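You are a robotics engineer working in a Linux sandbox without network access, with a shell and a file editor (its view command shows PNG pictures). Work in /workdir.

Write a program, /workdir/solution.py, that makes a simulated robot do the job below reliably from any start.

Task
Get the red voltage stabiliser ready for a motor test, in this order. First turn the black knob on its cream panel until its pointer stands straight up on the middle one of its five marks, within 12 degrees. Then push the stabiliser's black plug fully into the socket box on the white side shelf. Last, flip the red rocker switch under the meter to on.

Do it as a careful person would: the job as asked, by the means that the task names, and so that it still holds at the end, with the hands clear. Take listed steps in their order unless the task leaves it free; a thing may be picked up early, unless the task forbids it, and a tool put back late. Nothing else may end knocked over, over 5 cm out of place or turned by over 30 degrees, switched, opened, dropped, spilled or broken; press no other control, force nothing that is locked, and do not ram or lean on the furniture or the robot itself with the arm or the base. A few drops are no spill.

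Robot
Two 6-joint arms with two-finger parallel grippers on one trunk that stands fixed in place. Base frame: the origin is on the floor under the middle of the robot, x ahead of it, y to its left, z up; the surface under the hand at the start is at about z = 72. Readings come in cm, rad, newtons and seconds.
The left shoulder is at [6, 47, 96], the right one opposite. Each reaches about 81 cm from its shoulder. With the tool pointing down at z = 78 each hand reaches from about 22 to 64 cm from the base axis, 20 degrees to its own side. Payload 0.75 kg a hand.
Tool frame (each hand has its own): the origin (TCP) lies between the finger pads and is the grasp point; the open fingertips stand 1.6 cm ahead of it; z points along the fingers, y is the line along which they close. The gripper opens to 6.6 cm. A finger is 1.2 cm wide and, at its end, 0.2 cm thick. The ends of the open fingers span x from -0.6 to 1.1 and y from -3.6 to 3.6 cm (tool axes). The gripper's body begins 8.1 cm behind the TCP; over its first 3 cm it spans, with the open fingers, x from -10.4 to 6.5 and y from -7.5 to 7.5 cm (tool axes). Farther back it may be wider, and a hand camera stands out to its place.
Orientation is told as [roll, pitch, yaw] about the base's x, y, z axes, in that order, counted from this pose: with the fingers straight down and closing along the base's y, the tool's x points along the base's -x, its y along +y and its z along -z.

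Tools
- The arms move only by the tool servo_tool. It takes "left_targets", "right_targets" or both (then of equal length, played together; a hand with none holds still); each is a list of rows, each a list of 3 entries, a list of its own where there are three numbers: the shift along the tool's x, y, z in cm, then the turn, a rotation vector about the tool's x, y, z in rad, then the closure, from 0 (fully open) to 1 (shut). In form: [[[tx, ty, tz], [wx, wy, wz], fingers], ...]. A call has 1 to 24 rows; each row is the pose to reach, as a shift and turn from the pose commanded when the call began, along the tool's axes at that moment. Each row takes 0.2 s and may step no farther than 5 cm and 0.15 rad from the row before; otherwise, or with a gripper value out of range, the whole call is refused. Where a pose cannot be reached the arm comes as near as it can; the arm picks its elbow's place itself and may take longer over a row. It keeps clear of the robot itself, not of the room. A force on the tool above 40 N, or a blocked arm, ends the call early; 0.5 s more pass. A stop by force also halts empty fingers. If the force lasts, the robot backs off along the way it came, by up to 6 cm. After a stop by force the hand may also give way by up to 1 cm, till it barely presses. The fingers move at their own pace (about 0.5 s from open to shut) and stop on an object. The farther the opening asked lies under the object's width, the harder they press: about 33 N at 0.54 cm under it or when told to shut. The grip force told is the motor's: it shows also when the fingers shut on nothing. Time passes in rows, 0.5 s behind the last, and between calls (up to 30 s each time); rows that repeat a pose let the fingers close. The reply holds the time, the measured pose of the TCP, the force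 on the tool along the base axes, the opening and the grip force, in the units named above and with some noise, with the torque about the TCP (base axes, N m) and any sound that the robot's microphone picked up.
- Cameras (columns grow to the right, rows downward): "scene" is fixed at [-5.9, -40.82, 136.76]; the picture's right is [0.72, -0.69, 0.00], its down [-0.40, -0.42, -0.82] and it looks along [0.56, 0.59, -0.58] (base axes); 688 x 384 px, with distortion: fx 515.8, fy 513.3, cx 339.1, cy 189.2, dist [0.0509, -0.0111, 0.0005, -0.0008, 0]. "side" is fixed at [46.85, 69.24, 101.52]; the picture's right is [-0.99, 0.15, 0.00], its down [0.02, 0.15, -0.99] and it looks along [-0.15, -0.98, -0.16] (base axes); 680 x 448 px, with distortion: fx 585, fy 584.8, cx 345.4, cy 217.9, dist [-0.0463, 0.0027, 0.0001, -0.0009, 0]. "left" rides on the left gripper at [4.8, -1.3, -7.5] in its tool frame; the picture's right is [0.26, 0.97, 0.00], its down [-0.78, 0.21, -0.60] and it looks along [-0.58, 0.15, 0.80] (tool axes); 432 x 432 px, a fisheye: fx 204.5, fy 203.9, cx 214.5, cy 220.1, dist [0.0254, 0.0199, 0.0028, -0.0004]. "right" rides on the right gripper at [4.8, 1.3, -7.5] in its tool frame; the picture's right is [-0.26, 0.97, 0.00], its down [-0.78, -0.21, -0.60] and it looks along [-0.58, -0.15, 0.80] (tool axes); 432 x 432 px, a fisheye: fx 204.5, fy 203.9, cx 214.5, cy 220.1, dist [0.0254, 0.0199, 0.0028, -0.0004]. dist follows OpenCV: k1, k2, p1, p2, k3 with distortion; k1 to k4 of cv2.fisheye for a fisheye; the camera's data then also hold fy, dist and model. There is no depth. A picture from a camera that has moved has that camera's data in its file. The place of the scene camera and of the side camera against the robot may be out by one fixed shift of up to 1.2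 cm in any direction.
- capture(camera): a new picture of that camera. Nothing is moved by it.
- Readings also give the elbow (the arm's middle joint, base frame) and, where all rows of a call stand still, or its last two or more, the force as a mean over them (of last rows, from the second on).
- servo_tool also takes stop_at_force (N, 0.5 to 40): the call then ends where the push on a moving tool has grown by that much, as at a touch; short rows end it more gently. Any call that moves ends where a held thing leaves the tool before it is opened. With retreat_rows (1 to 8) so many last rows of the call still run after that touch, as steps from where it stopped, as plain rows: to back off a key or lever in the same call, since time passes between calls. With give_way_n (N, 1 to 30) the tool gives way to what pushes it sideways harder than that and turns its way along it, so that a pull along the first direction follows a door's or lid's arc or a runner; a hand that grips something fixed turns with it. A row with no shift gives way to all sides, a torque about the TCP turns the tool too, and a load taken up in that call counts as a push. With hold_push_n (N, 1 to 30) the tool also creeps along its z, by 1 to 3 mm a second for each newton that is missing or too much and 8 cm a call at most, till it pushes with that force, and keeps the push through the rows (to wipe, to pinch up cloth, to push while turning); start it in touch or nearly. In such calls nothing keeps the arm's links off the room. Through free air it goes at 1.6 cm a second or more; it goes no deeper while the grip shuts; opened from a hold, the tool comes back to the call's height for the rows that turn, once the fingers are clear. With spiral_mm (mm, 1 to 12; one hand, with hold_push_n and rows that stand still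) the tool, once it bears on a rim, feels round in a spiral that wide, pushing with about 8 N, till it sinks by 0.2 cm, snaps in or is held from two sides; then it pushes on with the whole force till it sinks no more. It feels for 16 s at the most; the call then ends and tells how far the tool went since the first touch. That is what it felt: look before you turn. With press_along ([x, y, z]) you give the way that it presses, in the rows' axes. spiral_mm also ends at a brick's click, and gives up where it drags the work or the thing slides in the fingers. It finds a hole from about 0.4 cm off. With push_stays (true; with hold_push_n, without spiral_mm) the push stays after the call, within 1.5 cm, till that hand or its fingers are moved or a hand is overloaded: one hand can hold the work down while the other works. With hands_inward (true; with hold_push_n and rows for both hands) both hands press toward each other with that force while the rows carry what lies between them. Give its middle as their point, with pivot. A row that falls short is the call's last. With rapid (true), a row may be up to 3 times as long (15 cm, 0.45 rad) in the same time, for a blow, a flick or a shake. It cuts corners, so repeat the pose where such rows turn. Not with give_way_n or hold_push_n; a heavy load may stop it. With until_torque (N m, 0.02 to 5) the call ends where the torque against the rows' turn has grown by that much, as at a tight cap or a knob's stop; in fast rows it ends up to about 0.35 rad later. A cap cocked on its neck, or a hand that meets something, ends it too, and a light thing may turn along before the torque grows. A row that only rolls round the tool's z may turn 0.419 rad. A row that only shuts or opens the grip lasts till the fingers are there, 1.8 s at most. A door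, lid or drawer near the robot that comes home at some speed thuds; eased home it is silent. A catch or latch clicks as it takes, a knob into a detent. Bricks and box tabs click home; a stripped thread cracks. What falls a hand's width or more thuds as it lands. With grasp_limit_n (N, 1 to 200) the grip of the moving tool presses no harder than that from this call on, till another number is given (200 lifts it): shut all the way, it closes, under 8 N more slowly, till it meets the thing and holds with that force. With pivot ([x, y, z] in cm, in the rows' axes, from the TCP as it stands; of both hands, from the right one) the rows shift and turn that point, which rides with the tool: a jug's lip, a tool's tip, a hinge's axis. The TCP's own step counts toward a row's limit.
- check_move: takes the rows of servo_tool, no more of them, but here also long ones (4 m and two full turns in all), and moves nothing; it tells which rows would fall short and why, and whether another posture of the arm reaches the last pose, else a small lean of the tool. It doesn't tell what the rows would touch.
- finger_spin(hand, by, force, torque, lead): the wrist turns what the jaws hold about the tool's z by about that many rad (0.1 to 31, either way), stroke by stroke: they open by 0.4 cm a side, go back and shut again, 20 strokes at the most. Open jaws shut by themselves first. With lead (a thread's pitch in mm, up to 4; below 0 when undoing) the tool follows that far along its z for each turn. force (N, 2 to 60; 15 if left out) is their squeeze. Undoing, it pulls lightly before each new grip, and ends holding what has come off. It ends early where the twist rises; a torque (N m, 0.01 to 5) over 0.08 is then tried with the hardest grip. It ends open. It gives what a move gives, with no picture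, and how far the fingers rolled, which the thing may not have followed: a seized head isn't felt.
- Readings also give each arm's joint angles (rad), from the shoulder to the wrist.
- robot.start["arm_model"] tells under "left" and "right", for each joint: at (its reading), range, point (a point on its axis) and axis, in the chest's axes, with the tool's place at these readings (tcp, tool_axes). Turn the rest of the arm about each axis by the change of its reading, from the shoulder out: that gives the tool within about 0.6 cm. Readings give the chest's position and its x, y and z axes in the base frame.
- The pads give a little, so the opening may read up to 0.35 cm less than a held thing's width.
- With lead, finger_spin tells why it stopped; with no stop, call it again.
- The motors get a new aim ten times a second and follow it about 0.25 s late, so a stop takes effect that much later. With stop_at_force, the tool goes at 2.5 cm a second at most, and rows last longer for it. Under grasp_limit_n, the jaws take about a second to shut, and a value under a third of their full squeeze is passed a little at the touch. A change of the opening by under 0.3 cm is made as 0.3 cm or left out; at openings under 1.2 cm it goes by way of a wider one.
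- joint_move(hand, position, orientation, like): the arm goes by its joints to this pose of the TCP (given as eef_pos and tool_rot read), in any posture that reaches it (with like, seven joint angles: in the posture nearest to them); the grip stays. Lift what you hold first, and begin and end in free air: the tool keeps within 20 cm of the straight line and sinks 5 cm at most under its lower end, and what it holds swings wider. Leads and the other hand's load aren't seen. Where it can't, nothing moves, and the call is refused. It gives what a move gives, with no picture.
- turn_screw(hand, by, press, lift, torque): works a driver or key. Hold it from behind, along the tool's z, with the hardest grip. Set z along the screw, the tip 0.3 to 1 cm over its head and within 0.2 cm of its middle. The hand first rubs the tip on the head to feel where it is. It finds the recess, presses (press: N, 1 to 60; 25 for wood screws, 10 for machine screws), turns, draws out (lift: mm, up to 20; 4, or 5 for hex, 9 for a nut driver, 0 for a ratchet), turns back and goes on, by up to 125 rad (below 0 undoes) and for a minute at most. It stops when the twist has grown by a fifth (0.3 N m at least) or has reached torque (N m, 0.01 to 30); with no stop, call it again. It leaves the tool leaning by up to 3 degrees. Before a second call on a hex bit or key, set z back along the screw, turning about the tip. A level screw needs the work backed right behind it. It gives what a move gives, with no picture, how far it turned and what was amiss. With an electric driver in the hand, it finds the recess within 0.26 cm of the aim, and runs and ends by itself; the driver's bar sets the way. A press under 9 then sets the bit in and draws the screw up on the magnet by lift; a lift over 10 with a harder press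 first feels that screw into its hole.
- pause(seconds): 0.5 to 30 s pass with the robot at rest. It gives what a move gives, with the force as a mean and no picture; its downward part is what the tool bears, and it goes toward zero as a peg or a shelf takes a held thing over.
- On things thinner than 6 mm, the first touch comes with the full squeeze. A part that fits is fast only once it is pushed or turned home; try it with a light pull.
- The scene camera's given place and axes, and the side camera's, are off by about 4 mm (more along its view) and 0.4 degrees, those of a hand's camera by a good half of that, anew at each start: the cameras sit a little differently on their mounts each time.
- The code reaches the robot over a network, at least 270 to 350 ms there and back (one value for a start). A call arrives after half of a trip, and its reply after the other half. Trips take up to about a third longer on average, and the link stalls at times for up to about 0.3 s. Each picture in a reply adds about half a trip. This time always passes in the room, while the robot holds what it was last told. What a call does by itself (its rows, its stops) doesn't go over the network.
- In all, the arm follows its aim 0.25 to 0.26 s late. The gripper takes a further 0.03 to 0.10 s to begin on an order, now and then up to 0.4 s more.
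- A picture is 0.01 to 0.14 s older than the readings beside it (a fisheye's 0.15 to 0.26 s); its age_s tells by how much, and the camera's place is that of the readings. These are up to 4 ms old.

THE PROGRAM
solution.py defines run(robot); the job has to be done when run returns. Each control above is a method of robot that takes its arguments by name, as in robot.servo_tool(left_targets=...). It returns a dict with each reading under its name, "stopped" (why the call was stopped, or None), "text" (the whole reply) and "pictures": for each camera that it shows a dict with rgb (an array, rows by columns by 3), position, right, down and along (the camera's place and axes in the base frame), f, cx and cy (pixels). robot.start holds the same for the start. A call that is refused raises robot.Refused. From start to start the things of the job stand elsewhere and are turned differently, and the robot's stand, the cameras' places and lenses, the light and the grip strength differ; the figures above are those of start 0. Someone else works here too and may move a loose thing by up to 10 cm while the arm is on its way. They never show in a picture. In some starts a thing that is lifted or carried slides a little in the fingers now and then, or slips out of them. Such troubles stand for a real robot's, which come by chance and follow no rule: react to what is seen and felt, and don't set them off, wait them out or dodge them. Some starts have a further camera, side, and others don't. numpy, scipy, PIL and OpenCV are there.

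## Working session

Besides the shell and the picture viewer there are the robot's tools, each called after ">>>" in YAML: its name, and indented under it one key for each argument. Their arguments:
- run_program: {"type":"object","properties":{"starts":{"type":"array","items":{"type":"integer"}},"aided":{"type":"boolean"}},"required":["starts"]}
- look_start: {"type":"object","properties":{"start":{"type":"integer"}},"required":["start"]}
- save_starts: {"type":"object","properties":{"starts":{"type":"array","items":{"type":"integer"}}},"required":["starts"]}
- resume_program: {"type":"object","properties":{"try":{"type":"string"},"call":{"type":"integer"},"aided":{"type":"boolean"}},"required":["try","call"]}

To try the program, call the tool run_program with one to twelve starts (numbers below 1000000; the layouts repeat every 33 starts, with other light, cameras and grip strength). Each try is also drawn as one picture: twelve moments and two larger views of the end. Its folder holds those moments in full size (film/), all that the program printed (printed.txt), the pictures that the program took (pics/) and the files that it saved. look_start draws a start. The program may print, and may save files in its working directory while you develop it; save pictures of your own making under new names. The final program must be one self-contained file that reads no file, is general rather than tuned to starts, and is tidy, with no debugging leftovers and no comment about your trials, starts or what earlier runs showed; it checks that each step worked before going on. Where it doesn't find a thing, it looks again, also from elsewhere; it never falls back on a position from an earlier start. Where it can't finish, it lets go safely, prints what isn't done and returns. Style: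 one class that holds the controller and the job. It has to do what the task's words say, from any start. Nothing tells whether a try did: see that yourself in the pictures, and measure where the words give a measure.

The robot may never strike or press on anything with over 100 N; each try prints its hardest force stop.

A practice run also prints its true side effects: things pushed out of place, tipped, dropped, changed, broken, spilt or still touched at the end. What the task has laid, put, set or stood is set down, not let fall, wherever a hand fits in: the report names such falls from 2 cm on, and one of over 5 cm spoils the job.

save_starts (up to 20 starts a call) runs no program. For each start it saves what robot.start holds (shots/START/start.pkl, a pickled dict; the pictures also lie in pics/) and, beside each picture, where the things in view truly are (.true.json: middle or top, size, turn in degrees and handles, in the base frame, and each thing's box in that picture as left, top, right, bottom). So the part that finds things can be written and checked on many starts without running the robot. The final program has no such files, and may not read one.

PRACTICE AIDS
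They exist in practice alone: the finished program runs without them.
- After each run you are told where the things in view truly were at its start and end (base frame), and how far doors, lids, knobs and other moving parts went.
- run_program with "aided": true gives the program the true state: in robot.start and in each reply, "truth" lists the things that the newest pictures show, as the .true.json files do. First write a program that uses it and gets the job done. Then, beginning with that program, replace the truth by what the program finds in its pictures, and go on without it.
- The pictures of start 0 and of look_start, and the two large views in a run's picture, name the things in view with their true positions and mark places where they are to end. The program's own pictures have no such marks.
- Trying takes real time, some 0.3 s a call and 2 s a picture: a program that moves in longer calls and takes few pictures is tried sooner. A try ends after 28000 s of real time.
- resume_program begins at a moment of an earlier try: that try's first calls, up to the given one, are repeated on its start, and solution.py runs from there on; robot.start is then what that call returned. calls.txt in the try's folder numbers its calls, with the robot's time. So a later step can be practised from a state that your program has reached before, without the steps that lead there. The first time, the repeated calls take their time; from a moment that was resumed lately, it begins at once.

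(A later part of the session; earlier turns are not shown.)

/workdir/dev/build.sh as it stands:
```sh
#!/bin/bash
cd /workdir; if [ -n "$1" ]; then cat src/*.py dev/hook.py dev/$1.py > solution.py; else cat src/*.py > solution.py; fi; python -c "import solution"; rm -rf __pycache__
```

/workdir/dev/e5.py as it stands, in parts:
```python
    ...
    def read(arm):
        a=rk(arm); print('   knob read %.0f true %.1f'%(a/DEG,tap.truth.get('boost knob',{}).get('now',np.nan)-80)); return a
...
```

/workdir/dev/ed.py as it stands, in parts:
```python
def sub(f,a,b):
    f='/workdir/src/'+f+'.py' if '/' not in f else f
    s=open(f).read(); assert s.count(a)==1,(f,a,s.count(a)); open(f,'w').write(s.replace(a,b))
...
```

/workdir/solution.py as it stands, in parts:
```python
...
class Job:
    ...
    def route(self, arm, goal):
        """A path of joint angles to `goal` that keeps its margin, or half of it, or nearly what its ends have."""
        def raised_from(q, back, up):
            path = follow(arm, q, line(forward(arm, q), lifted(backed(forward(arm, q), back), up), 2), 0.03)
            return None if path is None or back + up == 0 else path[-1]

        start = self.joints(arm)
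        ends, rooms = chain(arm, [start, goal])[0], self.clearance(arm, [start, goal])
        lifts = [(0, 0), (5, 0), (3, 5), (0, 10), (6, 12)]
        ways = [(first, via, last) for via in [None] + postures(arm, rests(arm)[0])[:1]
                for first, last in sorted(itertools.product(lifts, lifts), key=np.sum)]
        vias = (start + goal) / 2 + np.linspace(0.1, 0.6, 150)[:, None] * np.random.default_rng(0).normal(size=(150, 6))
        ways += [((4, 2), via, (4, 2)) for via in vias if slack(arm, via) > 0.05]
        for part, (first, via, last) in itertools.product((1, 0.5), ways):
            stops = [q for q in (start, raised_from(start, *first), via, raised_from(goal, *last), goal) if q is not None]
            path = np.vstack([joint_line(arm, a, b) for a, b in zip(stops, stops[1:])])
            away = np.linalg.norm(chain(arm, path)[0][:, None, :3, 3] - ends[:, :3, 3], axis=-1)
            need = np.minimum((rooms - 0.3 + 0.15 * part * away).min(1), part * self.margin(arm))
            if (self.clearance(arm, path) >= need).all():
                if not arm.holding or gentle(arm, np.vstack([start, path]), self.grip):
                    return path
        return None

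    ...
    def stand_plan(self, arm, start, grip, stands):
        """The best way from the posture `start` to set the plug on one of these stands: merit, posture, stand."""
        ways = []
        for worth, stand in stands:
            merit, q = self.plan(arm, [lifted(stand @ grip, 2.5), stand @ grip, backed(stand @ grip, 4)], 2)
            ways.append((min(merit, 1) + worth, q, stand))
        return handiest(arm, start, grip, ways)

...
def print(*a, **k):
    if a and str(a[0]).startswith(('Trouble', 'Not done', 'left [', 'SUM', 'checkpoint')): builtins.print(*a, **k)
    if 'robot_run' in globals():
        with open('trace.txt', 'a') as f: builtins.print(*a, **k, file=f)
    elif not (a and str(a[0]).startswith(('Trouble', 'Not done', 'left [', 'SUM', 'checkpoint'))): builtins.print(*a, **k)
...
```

```bash
cd /workdir && cat src/60_knob* src/65_find* src/70_plug* src/80_switch* src/90_run*
```

```text
    # ------------------------------------------------------------------------ the knob

    def knob_plan(self, arm, panel, turn):
        """The best way to turn the knob clockwise: merit, first posture, pitch and middle roll."""
        options = []
        for pitch, middle in itertools.product((35, 28, 42), range(-30, 31, 10)):
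            grips = [knob_grip(panel, pitch * DEG, middle * DEG + part * turn) for part in (0.5, 0.25, 0, -0.25, -0.5)]
            merit, q = self.plan(arm, [backed(grips[0], 4)] + grips + [backed(grips[-1], 4)])
            options.append((merit - 0.01 * abs(middle) - 0.03 * abs(pitch - 35), q, pitch * DEG, middle * DEG))
        return best_of(options)

    def turn_knob(self, arm, turn):
        _, q, pitch, middle = self.knob_plan(arm, self.panel, turn)
        if not self.approach(arm, q):
            raise RuntimeError("the knob is out of reach")
        panel = self.panel_at_hand(arm)
        grips = [knob_grip(panel, pitch, middle + part * turn) for part in np.linspace(0.5, -0.5, 9)]
        self.glide(arm, backed(grips[0], 1.5))
        self.settle(arm, grips[0])
        self.set_fingers(arm, SHUT)
        if 2.5 < self.opening(arm) < 4.2:
            self.glide(arm, *grips[1:], free=False)
        self.bear(arm, 0)
        self.let_go(arm)

    def set_knob(self):
        """Turn the knob stroke by stroke until its pointer is seen to stand straight up."""
        arm = max(self.arms, key=lambda arm: self.knob_plan(arm, self.panel, 40 * DEG)[0])
        self.study_panel(arm)
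        for stroke in range(8):
            angle = self.read_panel(arm, pointer_angle, KNOB)
            if abs(angle) < (5 if stroke < 5 else 8) * DEG:
                self.knob_set = True
                return
            self.turn_knob(arm, -angle / np.ceil(abs(angle) / (48 * DEG)))
        raise RuntimeError("the knob doesn't come to its middle mark")

    # ------------------------------------------------------------------------ finding the plug

    def plug_candidates(self, views, middle, radius, level=BENCH, leaning=False):
        """What looks like the plug round `middle`, upright or leaning, on the bench or on the shelf."""
        def within(point, more=0):
            aside = apply(inv(self.socket), point)[0]
            low, high = (-100, 6 if leaning else BENCH_EDGE + 1) if level == BENCH else (BENCH_EDGE, 9)
            return np.linalg.norm(point - middle) < radius and point[0] > 16 and low - more < aside < high + more

        leans = [(0.6 * np.cos(way), 0.6 * np.sin(way), 0) for way in np.arange(8) * 45 * DEG if leaning]
        stances = [pose(UP * (level + PIN_END - 0.4 * leaning), UP * turn * DEG) @ pose(turn=lean)
                   for turn in range(0, 360, 15) for lean in leans + [(0, 0, 0)]]
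        spread = [1.5] * 3 + [0.15 if leaning else 0.05] * 3
        found = agreed([[(fit, T) for fit, T in scan(view, plug_shape, stances, lambda p: within(p, 3), spread)
                         if within(T[:3, 3])] for view in views], 0.45)
        solids = [(self.panel, *CASE)] + [(self.socket, *box) for box in FURNITURE]
        return [T for T in found if min(box_distance(T[:3, 3], *solid) for solid in solids) > 0]

    def see_plug(self, view, guess, play=1):
        spread = play * np.array([0.6, 0.6, 0.35, 0.1, 0.06, 0.15])
        return self.fit(view, plug_shape, guess, spread, int(20 * play))

    def confirm_plug(self, arm, first, guess):
        """Look at a supposed plug from a second side: gives how well both pictures agree on it, and its pose."""
        target = guess[:3, 3]
        heading = bearing(target - first.place[:3, 3])
        if not self.view_from(arm, target, heading, (35, -35, 25, -25, 50, -50, 10, -10), (55, 65, 45), (7, 10, 14)):
            return 0, guess
        second, options = self.look(arm), []
        for turn in (0, np.pi):
            T, fit = self.see_plug(first, guess @ pose(turn=UP * turn))
            U, other = self.see_plug(second, T)
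            far, askew = gap(T, U)
            options.append((fit + other - abs(fit - other) / 3 - 0.1 * far - 0.5 * askew, U))
        return best_of(options)

    def plug_sightings(self, arm, views):
        """Look where the hand last had the plug, where the fixed cameras show it, and then all round."""
        last = [] if self.plug is None else [self.plug]
        places = [np.r_[T[:2, 3], BENCH + 2] for T in last]
        places += [T[:3, 3] for T in self.plug_candidates(views, self.panel[:3, 3], 50)[:2]]
        places += [apply(self.socket, (x, y, -1)) for x, y in ((-6, 9), (-6, -3), (-18, 11), (-18, 0), (-30, 11))]
        for tried, target in enumerate(places):
            if not self.view_from(arm, target, bearing(target - arm.shoulder),
                                  (0, 20, -20, 40, -40), (60, 50, 70), (10, 13, 18)):
                continue
            view = self.look(arm)
            ways = [(BENCH, False), (BENCH, True), (SHELF, True)][:3 if last or tried > 1 else 1]
            guesses = [T for way in ways for T in self.plug_candidates([view], target, 16, *way)[:3]]
            fits = [self.see_plug(view, T) for T in guesses + last[tried:]]
            for guess, fit in sorted(fits, key=lambda found: -found[1])[:2]:
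                if fit > 0.55:
                    yield self.confirm_plug(arm, view, guess)

    def find_plug(self, arm, views):
        """Take the plug's pose from the first sure sighting, or else from the best one."""
        best, plug = 1.0, None
        for score, T in self.plug_sightings(arm, views):
            if score > best:
                best, plug = score, T
            if best > 1.2:
                break
        if plug is None:
            raise RuntimeError("the plug wasn't found")
        self.plug = plug

    # ------------------------------------------------------------------------ taking the plug

    def socket_ways(self, grip, least=0.4):
        """The ways to put the plug in with this grip: merit, first posture, turn in the socket."""
        ways = []
        for turn in (0, np.pi):
            seat = self.socket @ pose(UP * SEATED, UP * turn) @ grip
            ways.append(self.plan(self.left, [lifted(seat, 4), seat, backed(seat, 3)], 1, least) + (turn,))
        return ways

    def socket_grips(self):
        """The grips with which the plug can be put in, each with its ways to do that."""
        grips = [plug_grip(side, tilt * DEG) for side in (1, -1) for tilt in (35, 31, 39, 43)]
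        return [(grip, ways) for grip in grips for ways in [self.socket_ways(grip)] if best_of(ways)[0] > -1]

    def take_plan(self, arm, plug, grip, opening):
        """The way to take the plug with this grip, or with one a little higher if that has no room.

        The hand comes along its fingers or else from above. Gives the merit, the first posture and the grip.
        """
        solids = [(self.panel, *CASE)] + [(self.socket, *box) for box in FURNITURE]
        floor, rise = np.clip(plug[2, 3] - BENCH, 0, 3), max(CARRY_HEIGHT - plug[2, 3], 1.5)
        for higher in (0, 0.3, 0.55) if opening > 4 else (0,):
            tool, options = plug @ lifted(grip, higher), []
            for cost, first in ((0, backed(tool, 5)), (0.3, lifted(tool, 5))):
                fingers = np.vstack([apply(blend(tool, first, part), finger_edges(opening)) for part in (0, 0.2, 0.4)])
                if min(box_distance(fingers, *solid).min() for solid in solids) > 0.15:
                    merit, q = self.plan(arm, [first, tool, lifted(tool, rise)], floor)
                    options.append((merit - higher - cost, q, lifted(grip, higher)))
            if options:
                return best_of(options)
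        return -np.inf, None, grip

    def pick_plan(self, plug, grips, turns=(0,)):
        """The best of these grips for taking the plug to the socket: merit, first posture, grip.

        The hand may come askew by one of these turns; the shutting fingers then turn the plug.
        """
        options = [(-np.inf, None, None)]
        for (grip, ways), turn in itertools.product(grips, turns):
            merit, q, grip = self.take_plan(self.left, plug, pose(turn=UP * turn * DEG) @ grip, WIDE)
            if q is not None:
                worth = handiest(self.left, q, grip, ways)[0]
                options.append((min(merit, worth) + 0.2 * (merit + worth) - 0.04 * abs(turn), q, grip))
        return best_of(options)

    def take_plug(self, arm, plug, q, grip, opening=WIDE):
        """From the posture q, close in on the plug, looking at it on the way; then grip and lift it."""
        away = forward(arm, q)[:3, 3] - apply(plug, grip[:3, 3])
        for part in (0.46, 0):
            plug, fit = self.see_plug(self.look(arm), plug)
            if fit < 0.48:
                raise RuntimeError("the plug isn't where it was")
            if not part:
                self.set_fingers(arm, opening)
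            self.settle(arm, pose(part * away) @ plug @ grip, 0.25)
        self.set_fingers(arm, SHUT)
        if abs(self.opening(arm) - (3.3 if opening > 4 else 0.9)) > 0.5:
            self.let_go(arm, opening)
            raise RuntimeError("the fingers missed the plug")
        arm.holding, self.grip = self.opening(arm), inv(plug) @ self.tool(arm)
        self.lift_plug(arm)

    def lift_plug(self, arm):
        rise = CARRY_HEIGHT - self.held(arm)[2, 3]
        if rise > 0.5:
            self.glide(arm, lifted(self.tool(arm), rise), free=False)

    def carry(self, arm, q):
        """Take what the hand holds to a posture, straight if the arm can do that."""
        path = follow(arm, self.joints(arm), line(self.tool(arm), forward(arm, q), 1.5, 0.08), 0.03)
        if path is None or np.abs(path[-1] - q).max() > 0.1 or self.clearance(arm, path, floor=0).min() < 0.5:
            return self.travel(arm, q)
        return self.drive(arm, path)

    def stands(self, plug, grips):
        """Poses on the bench from which these grips can take the plug, however its cord turns it.

        Gives the best ones, each with its worth: less near the edge, over which the cord may pull it.
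        """
        turns, stands = np.arange(-80, 81, 20), []
        middle = np.clip(apply(inv(self.panel), plug[:3, 3]), (-8, PIN_END, 10), (0, PIN_END, 21))
        for x, z in itertools.product((-2.5, 0, 2.5, 5), (-3, 0, 3)):
            place = apply(self.panel, middle + (x, 0, z))
            poses = [pose(place, UP * (bearing(plug[:3, 0]) + turn * DEG)) for turn in turns]
            merits = np.clip([self.pick_plan(T, grips)[0] for T in poses], 0, 1)
            cost = 0.25 * gap(plug, poses[0])[0] + max(apply(inv(self.socket), place)[0] - BENCH_EDGE + 8, 0)
            for turn, T in zip(turns[2:-2], poses[2:-2]):
                likely = np.exp(-((turns - 0.7 * turn) / 35) ** 2) + 0.05
                stands.append((10 * np.average(merits, weights=likely) - cost - 0.02 * abs(turn), T))
        return sorted(stands, key=lambda stand: -stand[0])[:24]

    def stand_plan(self, arm, start, grip, stands):
        """The best way from the posture `start` to set the plug on one of these stands: merit, posture, stand."""
        ways = []
        for worth, stand in stands:
            merit, q = self.plan(arm, [lifted(stand @ grip, 2.5), stand @ grip, backed(stand @ grip, 4)], 2)
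            ways.append((min(merit, 1) + worth, q, stand))
        return handiest(arm, start, grip, ways)

    def stand_plug(self, arm, stands):
        """Set the plug down on the bench, leaning if it has turned too far in the fingers."""
        self.lift_plug(arm)
        for lean in (0, 20, -20, 40, -40):
            tip = pose(-UP * PIN_END, (lean * DEG, 0, 0)) @ pose(UP * PIN_END)
            _, q, stand = self.stand_plan(arm, self.joints(arm), self.grip, [(worth, T @ tip) for worth, T in stands])
            if q is not None and self.carry(arm, q):
                self.glide(arm, stand @ self.grip, free=False)
                self.plug = stand
                self.bear(arm, 0)
                self.let_go(arm)
                return
        raise RuntimeError("there is no place to set the plug down")

    def restand_plan(self, plug, stands):
        """The best way to take the plug for setting it down again: arm, first posture, grip, opening."""
        holds = [(0.02 * tilt + 0.1 * opening, plug_grip(side, tilt * DEG), opening)
                 for side in (1, -1) for tilt in (35, 25, 12) for opening in (WIDE, 4.8)]
        holds += [(-2 - 0.02 * abs(roll), sleeve_grip(side, tilt * DEG, roll * DEG), 2.4)
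                  for side, tilt in ((1, 40), (1, 25), (1, 10), (-1, 10), (-1, 25)) for roll in (0, 15, -15, 30, -30)]
        options = [(-np.inf,)]
        for arm, (worth, grip, opening) in itertools.product(self.arms, holds):
            merit, q, grip = self.take_plan(arm, plug, grip, opening)
            if q is not None:
                options.append((min(merit, 1) + worth + self.stand_plan(arm, q, grip, stands)[0], arm, q, grip, opening))
        if np.isinf(best_of(options)[0]):
            raise RuntimeError("the plug is out of reach")
        return best_of(options)[1:]

    def restand_plug(self, plug, grips):
        """Move a plug that can't be taken for the socket as it stands."""
        self.restands += 1
        self.park(self.left)
        stands = self.stands(plug, grips)
        arm, q, grip, opening = self.restand_plan(plug, stands)
        if not arm.calibrated:
            self.study_panel(arm)
        if not self.approach(arm, q):
            raise RuntimeError("there is no way to the plug")
        self.take_plug(arm, plug, q, grip, opening)
        self.stand_plug(arm, stands)

    # ------------------------------------------------------------------------ plugging in

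    def see_held(self, arm, view):
        """Measure how the plug sits in the fingers, where it may have slid."""
        tool, held = view.place @ inv(arm.mount), inv(self.grip)
        guess = tool @ facing(held[:3, 3] * (1, 0, 1), held[:3, 2] * (1, 0, 1), held[:3, 0] * (0, 1, 0))
        plug, fit = self.fit(view, plug_shape, guess, (0.06, 0.3, 0.3, 0.12, 0.03, 0.03), 15)
        if fit < 0.75:
            wider = self.fit(view, plug_shape, guess, (0.06, 0.8, 0.8, 0.4, 0.03, 0.03), 30)
            plug, fit = max((plug, fit + 0.04), wider, key=lambda found: found[1])
        if fit < 0.45:
            raise RuntimeError("the plug can't be made out in the fingers")
        self.grip = inv(plug) @ tool
        hide_plug(view, plug)

    def align_plug(self, arm, turn):
        """Hold the pins straight over the holes; gives the socket's pose as the hand sees it."""
        socket = self.socket @ pose(turn=UP * turn)
        for height in (PIN_END + 1.5, PIN_END + 0.8, PIN_END + 0.8, PIN_END + 0.8):
            self.settle(arm, lifted(socket, height) @ self.grip, 0.2, inv(self.grip)[:3, 3])
            view = self.look(arm)
            self.see_held(arm, view)
            seen = self.see_socket(arm, view)
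            socket = pose((self.socket if seen is None else seen)[:3, 3], self.socket[:3, :3]) @ pose(turn=UP * turn)
            far, askew = gap(self.held(arm), lifted(socket, PIN_END + 0.8))
            if far < 0.4 and askew < 3 * DEG:
                break
        return socket

    def clear_face(self, arm, socket, nearer, rise):
        """Draw the plug off toward the bench and bring it back low: that lays the cord beside the holes."""
        for aside in (-7, -5):
            poses = [pose(self.socket[:3, :3] @ (x, y, PIN_END + height)) @ socket @ self.grip
                     for x, y, height in ((0, 0, rise), (aside, nearer, rise), (aside, nearer, 0.6), (0, 0, 0.6))]
            if self.plan(arm, [self.tool(arm)] + poses, 1, 0)[1] is not None:
                self.glide(arm, *poses[:3], step=1.5)
                self.glide(arm, poses[3])
                return

    def push_plug(self, arm, socket):
        """Lower the plug and push it home; if it gives way without a snap, wiggle it to find the holes."""
        inward, middle = bearing(arm.shoulder - socket[:3, 3]), inv(self.grip)[:3, 3]

        def over(height, aside=0.1, way=0.0):
            return pose((aside * np.cos(inward + way), aside * np.sin(inward + way), height)) @ socket @ self.grip

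        for height, within in ((PIN_END, 0.25), (SEATED + 0.5, 0.13)):
            self.settle(arm, over(height), within, middle)
        for force in range(0, 28, 3):
            x, y, z = apply(inv(socket) @ self.tool(arm), middle)
            if not self.latched and z > SEATED - 0.35 and np.hypot(x, y) < 0.5:
                self.bear(arm, force, over(SEATED - 0.3))
        for aside, way in [(0.1, 0)] + [(0.35, way * DEG) for way in range(0, 360, 60)]:
            if not self.latched:
                self.glide(arm, over(SEATED - 0.2, aside, way), free=False)
        if self.latched:
            self.bear(arm, 3)

    def insert_plug(self, arm):
        """Carry the plug over and push it home; after a miss, lift it, aim again and clear the way."""
        self.see_held(arm, self.look(arm))
        if apply(self.grip, FINGERTIP)[2] > 0.75:
            raise RuntimeError("the plug has slid too far in the fingers")
        _, q, turn = handiest(arm, self.joints(arm), self.grip, self.socket_ways(self.grip, 0))
        if q is None or not self.carry(arm, q):
            raise RuntimeError("there is no way to the socket with this grip")
        for detour in (None, (4, 1.5), (0, 1.5), (0, 14), (4, 1.5)):
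            socket = self.align_plug(arm, turn)
            if detour:
                self.clear_face(arm, socket, *detour)
            self.push_plug(arm, socket)
            if not self.latched:
                self.glide(arm, lifted(self.tool(arm), 2.5), free=False, step=0.4)
            if self.latched:
                return
        raise RuntimeError("the plug doesn't go home")

    def plug_shows(self, arm, seat):
        """Whether the plug is seen in its seat, from where the hand is or else from other sides."""
        target = seat[:3, 3]
        for turn in (None, 20, -20, 0):
            if turn is None or self.view_from(arm, target, bearing(target - arm.shoulder), (turn,), (50, 60), (7, 10)):
                if self.fit(self.look(arm), plug_shape, seat, [0.3] * 3 + [0.03] * 3, 15)[1] > 0.5:
                    return True
        return False

    def plug_in(self):
        """Put the plug in with the hand on the socket's side, or first stand it where that hand can."""
        arm, views = self.left, self.room_views()
        if not arm.calibrated or not self.sighted("panel"):
            self.study_panel(arm)
        if self.sighted("socket") < 2:
            self.study_socket(arm)
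        grips = self.socket_grips()
        self.find_plug(arm, views)
        merit, q, grip = self.pick_plan(self.plug, grips, (0, 9, -9))
        if merit < -0.9 - self.restands or not self.approach(arm, q):
            self.restand_plug(self.plug, grips)
        else:
            self.take_plug(arm, self.plug, q, grip)
            self.insert_plug(arm)
            self.plug = self.held(arm)
            self.let_go(arm, arm.holding + 1.3)
            self.latched = self.latched and self.plug_shows(arm, self.plug)

    # ------------------------------------------------------------------------ the switch

    def rocker_plan(self, arm):
        """The best way to press the rocker: merit, first posture, the tool's pitch and heading."""
        options = []
        for pitch, turn in itertools.product((34, 28, 39), (0, 12, -12, 24, -24)):
            touch = rocker_touch(self.panel, pitch * DEG, turn * DEG, 0.3)
            merit, q = self.plan(arm, [backed(touch, 5), touch], 2)
            options.append((merit - 0.02 * abs(turn), q, pitch * DEG, turn * DEG))
        return best_of(options)

    def press_rocker(self, arm):
        """Poke the rocker's upper half with the shut fingertips, deeper each time, until it clicks.

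        The first stroke stops short of it. Each stroke aims off by as much as the one before has strayed.
        """
        _, q, pitch, turn = self.rocker_plan(arm)
        if not self.approach(arm, q):
            raise RuntimeError("the switch is out of reach")
        panel = aim = self.panel_at_hand(arm)
        self.set_fingers(arm, SHUT)
        for height in (1.5, 0.65, 0.4, 0.15, -0.1):
            self.glide(arm, rocker_touch(aim, pitch, turn, 3), free=False)
            touch = rocker_touch(aim, pitch, turn, height)
            if self.heard or not self.glide(arm, touch, free=False, step=0.4) or self.heard:
                break
            strayed = apply(inv(panel) @ self.tool(arm), FINGERTIP) - ROCKER - ROCKER_ON - UP * height
            aim = aim @ pose(-strayed * (1, 1, height > 1))
        self.glide(arm, rocker_touch(panel, pitch, turn, 2))
        self.let_go(arm, SHUT)

    def switch_on(self):
        """Make sure that the knob is still set, then press the rocker until the lamp is lit."""
        arm = max(self.arms, key=lambda arm: self.rocker_plan(arm)[0])
        self.study_panel(arm)
        if abs(self.read_panel(arm, pointer_angle, KNOB)) > 10 * DEG:
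            self.knob_set = False
            raise RuntimeError("the knob has left its mark")
        for _ in range(3):
            self.press_rocker(arm)
            if self.read_panel(arm, lamp_lit, LAMP):
                self.powered = True
                return
        raise RuntimeError("the lamp stays dark")

    # ------------------------------------------------------------------------ the job

    def steps_left(self):
        steps = [(self.knob_set, self.set_knob, "the knob isn't set"),
                 (self.latched, self.plug_in, "the plug isn't in"),
                 (self.powered, self.switch_on, "the switch isn't on")]
        return [(step, text) for done, step, text in steps if not done]

    def clear_hands(self):
        """Set down what a hand holds, and take both arms out of the way."""
        for arm in self.arms:
            if arm.holding and not self.latched:
                self.stand_plug(arm, self.stands(self.plug, self.socket_grips()))
            if arm.closure:
                self.let_go(arm)
        for arm in self.arms:
            self.park(arm)

    def attempt(self, step, *arguments):
        """Run a step; tells whether it went through."""
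        try:
            step(*arguments)
        except (RuntimeError, self.robot.Refused) as trouble:
            print("Trouble:", trouble)
            self.troubles += 1
            return False
        return True

    def do(self):
        """Do the first step that is still open, and start it afresh if something goes wrong."""
        for arm in self.arms:
            self.fit_mount(arm)
        smooth = self.attempt(self.survey)
        for _ in range(16):
            if not self.steps_left() or self.troubles >= PATIENCE:
                break
            smooth = (self.attempt(self.clear_hands) and (smooth or self.attempt(self.survey))
                      and self.attempt(self.steps_left()[0][0]))
        if not self.attempt(self.clear_hands):
            for arm in self.arms:
                self.attempt(self.let_go, arm)
                self.attempt(self.park, arm)
        for _, text in self.steps_left():
            print("Not done:", text)


def run(robot):
    Job(robot).do()
```

```bash
cd /workdir && cat dev/hook.py dev/w6.py dev/w5.py; ls runs | tail -5
```

```text
# ---- development hooks (never part of the final program)
import pickle, time
np.set_printoptions(precision=2, suppress=True, linewidth=170)
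import builtins
def print(*a, **k):
    if a and str(a[0]).startswith(('Trouble', 'Not done', 'left [', 'SUM', 'checkpoint')): builtins.print(*a, **k)
    if 'robot_run' in globals():
        with open('trace.txt', 'a') as f: builtins.print(*a, **k, file=f)
    elif not (a and str(a[0]).startswith(('Trouble', 'Not done', 'left [', 'SUM', 'checkpoint'))): builtins.print(*a, **k)
class Tap:
    def __init__(self, robot):
        globals()['robot_run'] = 1; self._r = robot; self.start = robot.start; self.Refused = robot.Refused; self.log = []; self.truth = {}
        self._note('start', {}, robot.start)
    def _note(self, name, kw, rep):
        for t in rep.get('truth') or []: self.truth[t['name']] = t
        self.log.append(dict(call=name, kw=kw, rep=dict(rep)))
    def __getattr__(self, name):
        def call(**kw):
            rep = getattr(self._r, name)(**kw); self._note(name, kw, rep)
            if rep.get('stopped'): print('   [call %d %s stopped: %s]' % (len([l for l in self.log if 'call' in l]) - 1, name, rep['stopped']))
            return rep
        return call
def true_frames(T):
    v=T['voltage stabiliser']; a=v['yaw']*DEG; n=np.array([-np.sin(a),np.cos(a),0])
    panel=facing(np.r_[v['centre'][:2],72]+14.55*n,n,np.cross(UP,n))
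    socket=pose(np.r_[T['socket']['centre'][:2],73.4],UP*T['socket']['yaw']*DEG)
    p=T['stabiliser plug']; plug=pose(np.r_[p['centre'][:2],p['centre'][2]+.85],UP*p['yaw']*DEG)@pose((0,1.0,0))
    return panel,socket,plug
def watch(job, tap):
    fit0 = job.fit
    def fit(view, shape, guess, spread, radius):
        T, q = fit0(view, shape, guess, spread, radius)
        k = max(i for i, l in enumerate(tap.log) if l.get('call') in ('capture', 'start'))
        d = twist(guess, T)
        tap.log.append(dict(fit=shape.__name__, pic=k, hand=getattr(getattr(view, 'arm', None), 'hand', None), place=view.place.copy(), guess=guess, spread=spread, radius=radius, T=T, q=q, free=np.packbits(view.free > 0)))
        print('   fit#%d %s q=%.2f moved %s %s' % (len(tap.log) - 1, shape.__name__[:-6], q, d[:3], (d[3:] / DEG).round(1)))
        return T, q
    job.fit = fit
    def traced(name):
        f = getattr(job, name)
        def g(*a, **k):
            print('>', name, *[x.hand if hasattr(x, 'hand') else round(x, 2) for x in a if hasattr(x, 'hand') or isinstance(x, float)], 'call', len([l for l in tap.log if 'call' in l]) - 1)
            return f(*a, **k)
        setattr(job, name, g)
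    for name in TRACE:
        if hasattr(job, name): traced(name)
TRACE = 'turn_knob set_knob plug_in switch_on survey find_plug confirm_plug take_plug restand_plug stand_plug push_plug clear_face press_rocker'.split()
def finish(job, tap):
    tap.log.append(dict(end=1, offset=[a.offset for a in job.arms], mount=[a.mount for a in job.arms], panel=job.panel, socket=job.socket))
    print('offsets', *[(a.offset / DEG).round(1) for a in job.arms])
    pickle.dump(tap.log, open('log.pkl', 'wb'))
def checkpoint(job, tap, name, **extra):
    import copy
    state={k:v for k,v in job.__dict__.items() if k!='robot' and not callable(v)}; state['now']={k:v for k,v in job.now.items() if k not in('pictures','truth')}
    call=len([l for l in tap.log if 'call' in l])-1
    tap.log.append(dict(checkpoint=name,at=call,state=pickle.dumps((state,extra,tap.truth,[k for k in tap.start['pictures']]))))
    print('checkpoint',name,'call',call)
def restore(robot,blob):
    import base64,zlib
    state,extra,truth,cams=pickle.loads(zlib.decompress(base64.b64decode(blob))); tap=Tap(robot); tap.truth=truth; tap.start=dict(robot.start,pictures={k:None for k in cams})
    j=Job.__new__(Job); j.__dict__.update(state); j.robot=tap; watch(j,tap); return j,tap,extra
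def rel(j,tap):
    P,S,G=true_frames(tap.truth); S=S if (S[:3,0]@j.socket[:3,0])>0 else S@pose(turn=UP*np.pi)
    d=inv(S)@G; return 'true plug in socket %s yaw %.1f tilt %d'%(d[:3,3],bearing(d[:3,0])/DEG,tap.truth['stabiliser plug']['tilt'])
PATIENCE=3
PATIENCE=7
def run(robot):
    tap=Tap(robot); j=Job(tap); watch(j,tap); rng=np.random.default_rng(int(abs(robot.start['left_eef_pos'][0])*100)); done=set()
    def shift_panel(d):
        D=pose(j.panel[:3,:3]@d); print('SUM panel shifted',d); S=[]
        for arm,read,name,seen in j.sightings:
            cam=forward(arm,read+arm.offset)@arm.mount
            S.append((arm,read,name,inv(cam)@D@cam@seen if name=='panel' else seen))
        j.sightings=S; j.panel=D@j.panel
    which=rng.choice(['turn_knob','press_rocker']); f0=getattr(j,which); p0=j.find_plug
    def f(*a):
        if 'p' not in done: done.add('p'); print('SUM at',which); shift_panel(np.array([rng.choice([-8,-5,-2.5,2.5,5,8]),0,rng.uniform(0,3)]))
        return f0(*a)
    def p(*a):
        p0(*a)
        if 'g' not in done:
            done.add('g'); t=rng.uniform(-1.5,1.5); d=j.panel[:3,:3]@(np.array([np.sin(t),0,np.cos(t)])*rng.choice([2,4,8])); j.plug=pose(d)@j.plug; print('SUM plug shifted',d)
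    setattr(j,which,f); j.find_plug=p
    try: j.do()
    finally:
        finish(j,tap); t=open('trace.txt').read()
        print('SUM',{k:t.count('> '+k) for k in 'turn_knob find_plug confirm_plug restand_plug take_plug push_plug press_rocker'.split()})
def run(robot):
    tap=Tap(robot)
    if int(abs(robot.start['left_eef_pos'][0])*100)%2:
        tap.start=dict(robot.start,pictures={k:v for k,v in robot.start['pictures'].items() if k!='side'}); print('SUM no side')
    j=Job(tap); watch(j,tap)
    try: j.do()
    finally:
        finish(j,tap); t=open('trace.txt').read()
        print('SUM',{k:t.count('> '+k) for k in 'turn_knob find_plug confirm_plug restand_plug take_plug push_plug press_rocker'.split()})
048_start362
049_start330
049_start331
049_start334
049_start336
```

```bash
cd /workdir && dev/build.sh && awk 'length>120 {print FILENAME": "FNR": "length}' src/*.py; python -m pyflakes solution.py 2>&1 | head; python -m pycodestyle --max-line-length=120 solution.py 2>&1 | head -20; python - <<'E'
import re,ast
s=open('/workdir/solution.py').read()
t=ast.parse(s)
names=[n.name for n in ast.walk(t) if isinstance(n,ast.FunctionDef)]+[x.id for n in t.body if isinstance(n,ast.Assign) for y in n.targets for x in ast.walk(y) if isinstance(x,ast.Name)]
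for n in names:
    if len(re.findall(r'\b'+n+r'\b',s))<2: print('unused',n)
print([s[:m.start()].count('\n') for m in re.finditer(r'\n\n\n\n',s)])
L=s.split('\n')
for i,l in enumerate(L):
    if re.match(r'(def|class) ',l) and not (L[i-1]=='' and L[i-2]=='' ): print('blank',i,l)
E
```

```text
src/40_control.py: 217: 122
src/70_plug.py: 126: 121
python3.13: No module named pyflakes
python3.13: No module named pycodestyle
unused run
unused __init__
[281]
blank 72 def project(view, points):
```

```bash
cd /workdir && cp -r src dev/src_049 && python - <<'E'
exec(open('dev/ed.py').read())
sub('40_control','''            stops = [q for q in (start, raised_from(start, *first), via, raised_from(goal, *last), goal) if q is not None]
''','''            stops = (start, raised_from(start, *first), via, raised_from(goal, *last), goal)
            stops = [q for q in stops if q is not None]
''')
sub('70_plug','''                options.append((min(merit, 1) + worth + self.stand_plan(arm, q, grip, stands)[0], arm, q, grip, opening))
''','''                merit = min(merit, 1) + worth + self.stand_plan(arm, q, grip, stands)[0]
                options.append((merit, arm, q, grip, opening))
''')
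E
dev/build.sh; sed -n 66,74p solution.py; sed -n 278,290p solution.py; head -c 200 src/20_shapes.py | cat -A | head -3; tail -c 100 src/10_vision.py | cat -A
```

```text
    local = apply(inv(T), points)
    out = np.maximum(np.asarray(low) - local, local - np.asarray(high))
    return np.linalg.norm(np.maximum(out, 0), axis=-1) + np.minimum(out.max(-1), 0)


# ---------------------------------------------------------------------------- pictures

def project(view, points):
    """Pixels of points that are given in the camera's axes."""
        for _, T, pixel in search(view, shape, guesses, max(4, int(radius * scale ** 2)), 4):
            fit = refine(view, shape, swung(view, T, pixel), spread, guess)
            best = max(best, fit, key=lambda f: f[1] * min(f[2] + 0.4, 1))
        centre = best[0]
    return best



# ---------------------------------------------------------------------------- the things
# A shape gives its outline as seen from `eye`, both in the thing's own axes.
# Panel: origin on the bench under its middle, x to the viewer's right, y up, z out of it.
# Socket: origin between its holes, x along them, z up.
# Plug: origin in the middle of its body, x along its two pins, the cord toward -y, z up.
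$
$
# ---------------------------------------------------------------------------- the things$
= max(best, fit, key=lambda f: f[1] * min(f[2] + 0.4, 1))$
        centre = best[0]$
    return best$
$
```

```bash
cd /workdir && python - <<'E'
p='src/10_vision.py'; s=open(p).read().rstrip('\n')+'\n'; open(p,'w').write(s)
E
dev/build.sh; python - <<'E'
import re
s=open('/workdir/solution.py').read()
print([s[:m.start()].count('\n') for m in re.finditer(r'\n\n\n\n',s)])
E
dev/build.sh w6
```

```text
[]
```

>>> run_program:
  starts: [332,335,337]

```text
start 332: the program ran to its end; ended at 337 s after 126 calls; force stops 0; side effects: none; picture: runs/050_start332/film.png
truly, at the start (base frame, cm): boost knob middle [55.1, -7.7, 79.6], turned to 0.0 degrees (shut 0.0, open 160.0); stabiliser plug middle [33.2, 1.0, 74.0], turned 61.0 degrees; socket middle [46.0, 20.0, 72.5], turned 90.0 degrees; stabiliser switch middle [54.5, 3.9, 75.6], turned to -12.0 degrees (shut -12.0, open 12.0); stabiliser cord middle [51.7, 7.1, 75.2]; purple slot pick middle [62.7, -14.9, 73.0], turned -175.0 degrees; voltage stabiliser middle [70.1, -2.1, 80.6], turned 95.0 degrees; insulation film square middle [55.7, -35.0, 72.0], its own corners [[57.3, -34.7, 72.0], [55.5, -33.3, 72.0], [54.1, -35.3, 72.0], [56.0, -36.6, 72.0]], 100% lying open
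truly, at the end (base frame, cm): boost knob middle [55.1, -7.7, 79.6], turned to 80.0 degrees (shut 0.0, open 160.0); stabiliser plug middle [46.9, 20.0, 73.9], turned 91.0 degrees; socket middle [46.0, 20.0, 72.5], turned 90.0 degrees; stabiliser switch middle [54.5, 3.9, 75.8], turned to 12.0 degrees (shut -12.0, open 12.0); insulation film square middle [55.7, -38.6, 72.0], its own corners [[57.4, -38.7, 72.0], [56.0, -36.9, 72.0], [54.1, -38.4, 72.0], [55.5, -40.2, 72.0]], 100% lying open; insulation film square middle [55.7, -35.0, 72.0], its own corners [[57.3, -34.7, 72.0], [55.5, -33.3, 72.0], [54.1, -35.3, 72.0], [56.0, -36.6, 72.0]], 100% lying open; insulation film square middle [55.7, -42.2, 72.0], its own corners [[57.2, -42.8, 72.0], [56.4, -40.7, 72.0], [54.2, -41.5, 72.0], [55.0, -43.7, 72.0]], 100% lying open
truly, parts that move: boost knob turns from 0 (shut) to 160 (open) degrees: 0 at the start, 0 to 80 on the way, 80 at the end; stabiliser switch turns from -12 (shut) to 12 (open) degrees: -12 at the start, -12 to 12 on the way, 12 at the end; lighter button slides from 0 (shut) to 4 (open) mm: -0 at the start, -0 to -0 on the way, -0 at the end; voltmeter needle turns from 0 (shut) to 90 (open) degrees: -0 at the start, -0 to 64.6 on the way, 64.6 at the end
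Trouble: the knob is out of reach
SUM plug shifted [-4.3   6.75  0.  ]
Trouble: the plug isn't where it was
SUM at press_rocker
SUM panel shifted [2.5  0.   2.32]
SUM {'turn_knob': 3, 'find_plug': 2, 'confirm_plug': 2, 'restand_plug': 0, 'take_plug': 2, 'push_plug': 1, 'press_rocker': 1}

start 335: the program ran to its end; ended at 318 s after 132 calls; force stops 0; side effects: none; picture: runs/050_start335/film.png
truly, at the start (base frame, cm): boost knob middle [40.5, -16.1, 79.6], turned to 0.0 degrees (shut 0.0, open 160.0); stabiliser plug middle [36.3, -12.6, 74.0], turned -158.0 degrees; socket middle [53.7, 9.9, 72.5], turned 45.0 degrees; stabiliser switch middle [48.4, -7.6, 75.6], turned to -12.0 degrees (shut -12.0, open 12.0); voltage stabiliser middle [55.1, -22.8, 80.6], turned 50.0 degrees; wooden tool handle middle [44.7, -32.6, 73.3], turned 146.0 degrees; stabiliser cord middle [44.0, 4.4, 74.5]; purple slot pick middle [40.9, -26.6, 73.0], turned 140.0 degrees; bearing cup middle [38.4, -34.5, 72.8], turned 45.0 degrees; capacitor with a cream lead middle [52.2, -37.6, 73.5], turned 146.0 degrees; lighter button middle [46.4, -42.5, 72.6], slid to -0.0 (shut 0.0, open 0.4); gas lighter middle [50.2, -42.7, 72.6], turned 7.0 degrees; sandpaper piece middle [51.3, -44.7, 72.0], its own corners [[49.6, -45.4, 72.0], [53.2, -45.2, 72.0], [53.1, -44.0, 72.0], [49.5, -44.1, 72.0]], 100% lying open; green wire offcut middle [46.4, -46.2, 72.1], turned 45.0 degrees; small motor rotor middle [41.4, -47.9, 74.0], turned 107.0 degrees; small counter wheel middle [72.0, -39.6, 86.4], turned to 0.0 degrees (shut 0.0, open 360.0)
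truly, at the end (base frame, cm): boost knob middle [40.5, -16.1, 79.6], turned to 80.0 degrees (shut 0.0, open 160.0); stabiliser plug middle [53.1, 10.5, 73.9], turned -134.0 degrees; socket middle [53.7, 9.9, 72.5], turned 45.0 degrees; stabiliser switch middle [48.4, -7.6, 75.8], turned to 12.0 degrees (shut -12.0, open 12.0); insulation film square middle [23.8, -39.1, 72.0], its own corners [[24.0, -40.8, 72.0], [25.5, -39.0, 72.0], [23.7, -37.5, 72.0], [22.2, -39.2, 72.0]], 100% lying open; insulation film square middle [21.7, -35.9, 72.0], its own corners [[23.1, -36.8, 72.0], [22.7, -34.5, 72.0], [20.3, -34.9, 72.0], [20.7, -37.2, 72.0]], 100% lying open; insulation film square middle [21.3, -41.7, 72.0], its own corners [[20.9, -43.3, 72.0], [22.9, -42.1, 72.0], [21.6, -40.0, 72.0], [19.7, -41.2, 72.0]], 100% lying open; insulation film square middle [19.2, -38.4, 72.0], its own corners [[20.2, -39.7, 72.0], [20.5, -37.4, 72.0], [18.1, -37.1, 72.0], [17.8, -39.4, 72.0]], 100% lying open; bearing cup middle [38.4, -34.5, 72.8], turned 45.0 degrees; insulation film square middle [18.7, -44.2, 72.0], its own corners [[17.9, -45.7, 72.0], [20.2, -45.1, 72.0], [19.5, -42.7, 72.0], [17.3, -43.3, 72.0]], 100% lying open; insulation film square middle [16.6, -40.9, 72.0], its own corners [[17.2, -42.5, 72.0], [18.2, -40.4, 72.0], [16.0, -39.4, 72.0], [15.0, -41.5, 72.0]], 100% lying open; small motor rotor middle [41.4, -47.9, 74.0], turned 107.0 degrees; wooden tool handle middle [44.7, -32.6, 73.3], turned 146.0 degrees; purple slot pick middle [40.9, -26.6, 73.0], turned 140.0 degrees; voltage stabiliser middle [55.1, -22.8, 80.6], turned 50.0 degrees; gas lighter middle [50.2, -42.7, 72.6], turned 7.0 degrees
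truly, parts that move: boost knob turns from 0 (shut) to 160 (open) degrees: 0 at the start, 0 to 80.4 on the way, 80 at the end; stabiliser switch turns from -12 (shut) to 12 (open) degrees: -12 at the start, -12 to 12 on the way, 12 at the end; lighter button slides from 0 (shut) to 4 (open) mm: -0 at the start, -0 to -0 on the way, -0 at the end; small counter wheel turns from 0 (shut) to 360 (open) degrees: 0 at the start, 0 to 0 on the way, 0 at the end; spindle clamp disc slides from 0 (shut) to 90 (open) mm: 0 at the start, 0 to 0 on the way, 0 at the end; voltmeter needle turns from 0 (shut) to 90 (open) degrees: -0 at the start, -0 to 64.6 on the way, 64.6 at the end
SUM plug shifted [-3.08  2.55  0.  ]
Trouble: the plug isn't where it was
SUM at press_rocker
SUM panel shifted [8.   0.   0.96]
Trouble: the panel isn't where it was
Trouble: the stabiliser's panel wasn't found
SUM {'turn_knob': 2, 'find_plug': 2, 'confirm_plug': 2, 'restand_plug': 0, 'take_plug': 2, 'push_plug': 1, 'press_rocker': 2}

start 337: the program ran to its end; ended at 261 s after 116 calls; force stops 0; side effects: none; picture: runs/050_start337/film.png
truly, at the start (base frame, cm): boost knob middle [40.5, -16.1, 79.6], turned to 0.0 degrees (shut 0.0, open 160.0); stabiliser plug middle [30.1, -2.0, 74.0], turned 148.0 degrees; socket middle [53.7, 9.9, 72.5], turned 45.0 degrees; stabiliser switch middle [48.4, -7.5, 75.6], turned to -12.0 degrees (shut -12.0, open 12.0); stabiliser cord middle [48.3, 7.1, 73.0]; voltage stabiliser middle [55.1, -22.8, 80.6], turned 50.0 degrees; purple slot pick middle [40.9, -26.6, 73.0], turned 140.0 degrees; bearing cup middle [38.4, -34.5, 72.8], turned 45.0 degrees; wooden tool handle middle [44.7, -32.6, 73.3], turned 146.0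 degrees; insulation film square middle [21.7, -35.8, 72.0], its own corners [[23.1, -36.8, 72.0], [22.7, -34.5, 72.0], [20.3, -34.9, 72.0], [20.7, -37.2, 72.0]], 100% lying open; insulation film square middle [23.8, -39.1, 72.0], its own corners [[24.0, -40.8, 72.0], [25.5, -39.0, 72.0], [23.7, -37.4, 72.0], [22.2, -39.2, 72.0]], 100% lying open; insulation film square middle [19.2, -38.4, 72.0], its own corners [[20.2, -39.7, 72.0], [20.5, -37.4, 72.0], [18.1, -37.1, 72.0], [17.8, -39.4, 72.0]], 100% lying open; insulation film square middle [21.3, -41.6, 72.0], its own corners [[20.9, -43.3, 72.0], [22.9, -42.1, 72.0], [21.6, -40.0, 72.0], [19.7, -41.2, 72.0]], 100% lying open; insulation film square middle [16.6, -40.9, 72.0], its own corners [[17.2, -42.5, 72.0], [18.2, -40.4, 72.0], [16.0, -39.4, 72.0], [15.1, -41.5, 72.0]], 100% lying open; capacitor with a cream lead middle [52.2, -37.6, 73.5], turned 146.0 degrees; insulation film square middle [18.7, -44.2, 72.0], its own corners [[17.9, -45.7, 72.0], [20.2, -45.1, 72.0], [19.5, -42.7, 72.0], [17.3, -43.3, 72.0]], 100% lying open
truly, at the end (base frame, cm): boost knob middle [40.5, -16.1, 79.6], turned to 80.0 degrees (shut 0.0, open 160.0); stabiliser plug middle [53.1, 10.6, 73.9], turned -134.0 degrees; socket middle [53.7, 9.9, 72.5], turned 45.0 degrees; stabiliser switch middle [48.4, -7.6, 75.8], turned to 12.0 degrees (shut -12.0, open 12.0); insulation film square middle [23.8, -39.1, 72.0], its own corners [[24.0, -40.8, 72.0], [25.5, -39.0, 72.0], [23.7, -37.4, 72.0], [22.2, -39.2, 72.0]], 100% lying open; insulation film square middle [21.7, -35.8, 72.0], its own corners [[23.1, -36.8, 72.0], [22.7, -34.5, 72.0], [20.3, -34.9, 72.0], [20.7, -37.2, 72.0]], 100% lying open; insulation film square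 middle [21.3, -41.6, 72.0], its own corners [[20.9, -43.3, 72.0], [22.9, -42.1, 72.0], [21.6, -40.0, 72.0], [19.7, -41.2, 72.0]], 100% lying open; insulation film square middle [19.2, -38.4, 72.0], its own corners [[20.2, -39.7, 72.0], [20.5, -37.4, 72.0], [18.1, -37.1, 72.0], [17.8, -39.4, 72.0]], 100% lying open; bearing cup middle [38.4, -34.5, 72.8], turned 45.0 degrees; insulation film square middle [18.7, -44.2, 72.0], its own corners [[17.9, -45.7, 72.0], [20.2, -45.1, 72.0], [19.5, -42.7, 72.0], [17.3, -43.3, 72.0]], 100% lying open; insulation film square middle [16.6, -40.9, 72.0], its own corners [[17.2, -42.5, 72.0], [18.2, -40.4, 72.0], [16.0, -39.4, 72.0], [15.1, -41.5, 72.0]], 100% lying open; small motor rotor middle [41.4, -47.9, 74.0], turned 107.0 degrees; wooden tool handle middle [44.7, -32.6, 73.3], turned 146.0 degrees; purple slot pick middle [40.9, -26.6, 73.0], turned 140.0 degrees; gas lighter middle [50.2, -42.7, 72.6], turned 7.0 degrees; voltage stabiliser middle [55.1, -22.8, 80.6], turned 50.0 degrees
truly, parts that move: boost knob turns from 0 (shut) to 160 (open) degrees: 0 at the start, 0 to 81 on the way, 80 at the end; stabiliser switch turns from -12 (shut) to 12 (open) degrees: -12 at the start, -12 to 12 on the way, 12 at the end; voltmeter needle turns from 0 (shut) to 90 (open) degrees: -0 at the start, -0 to 64.6 on the way, 64.6 at the end; spindle clamp disc slides from 0 (shut) to 90 (open) mm: 0 at the start, 0 to 0 on the way, 0 at the end; winder spindle turns from 0 (shut) to 360 (open) degrees: -0 at the start, -0 to -0 on the way, -0 at the end; small counter wheel turns from 0 (shut) to 360 (open) degrees: 0 at the start, 0 to 0 on the way, 0 at the end
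SUM plug shifted [-1.55  1.27  0.  ]
SUM at press_rocker
SUM panel shifted [-5.    0.    0.79]
Trouble: the panel isn't where it was
SUM {'turn_knob': 2, 'find_plug': 1, 'confirm_plug': 1, 'restand_plug': 0, 'take_plug': 1, 'push_plug': 1, 'press_rocker': 2}
```

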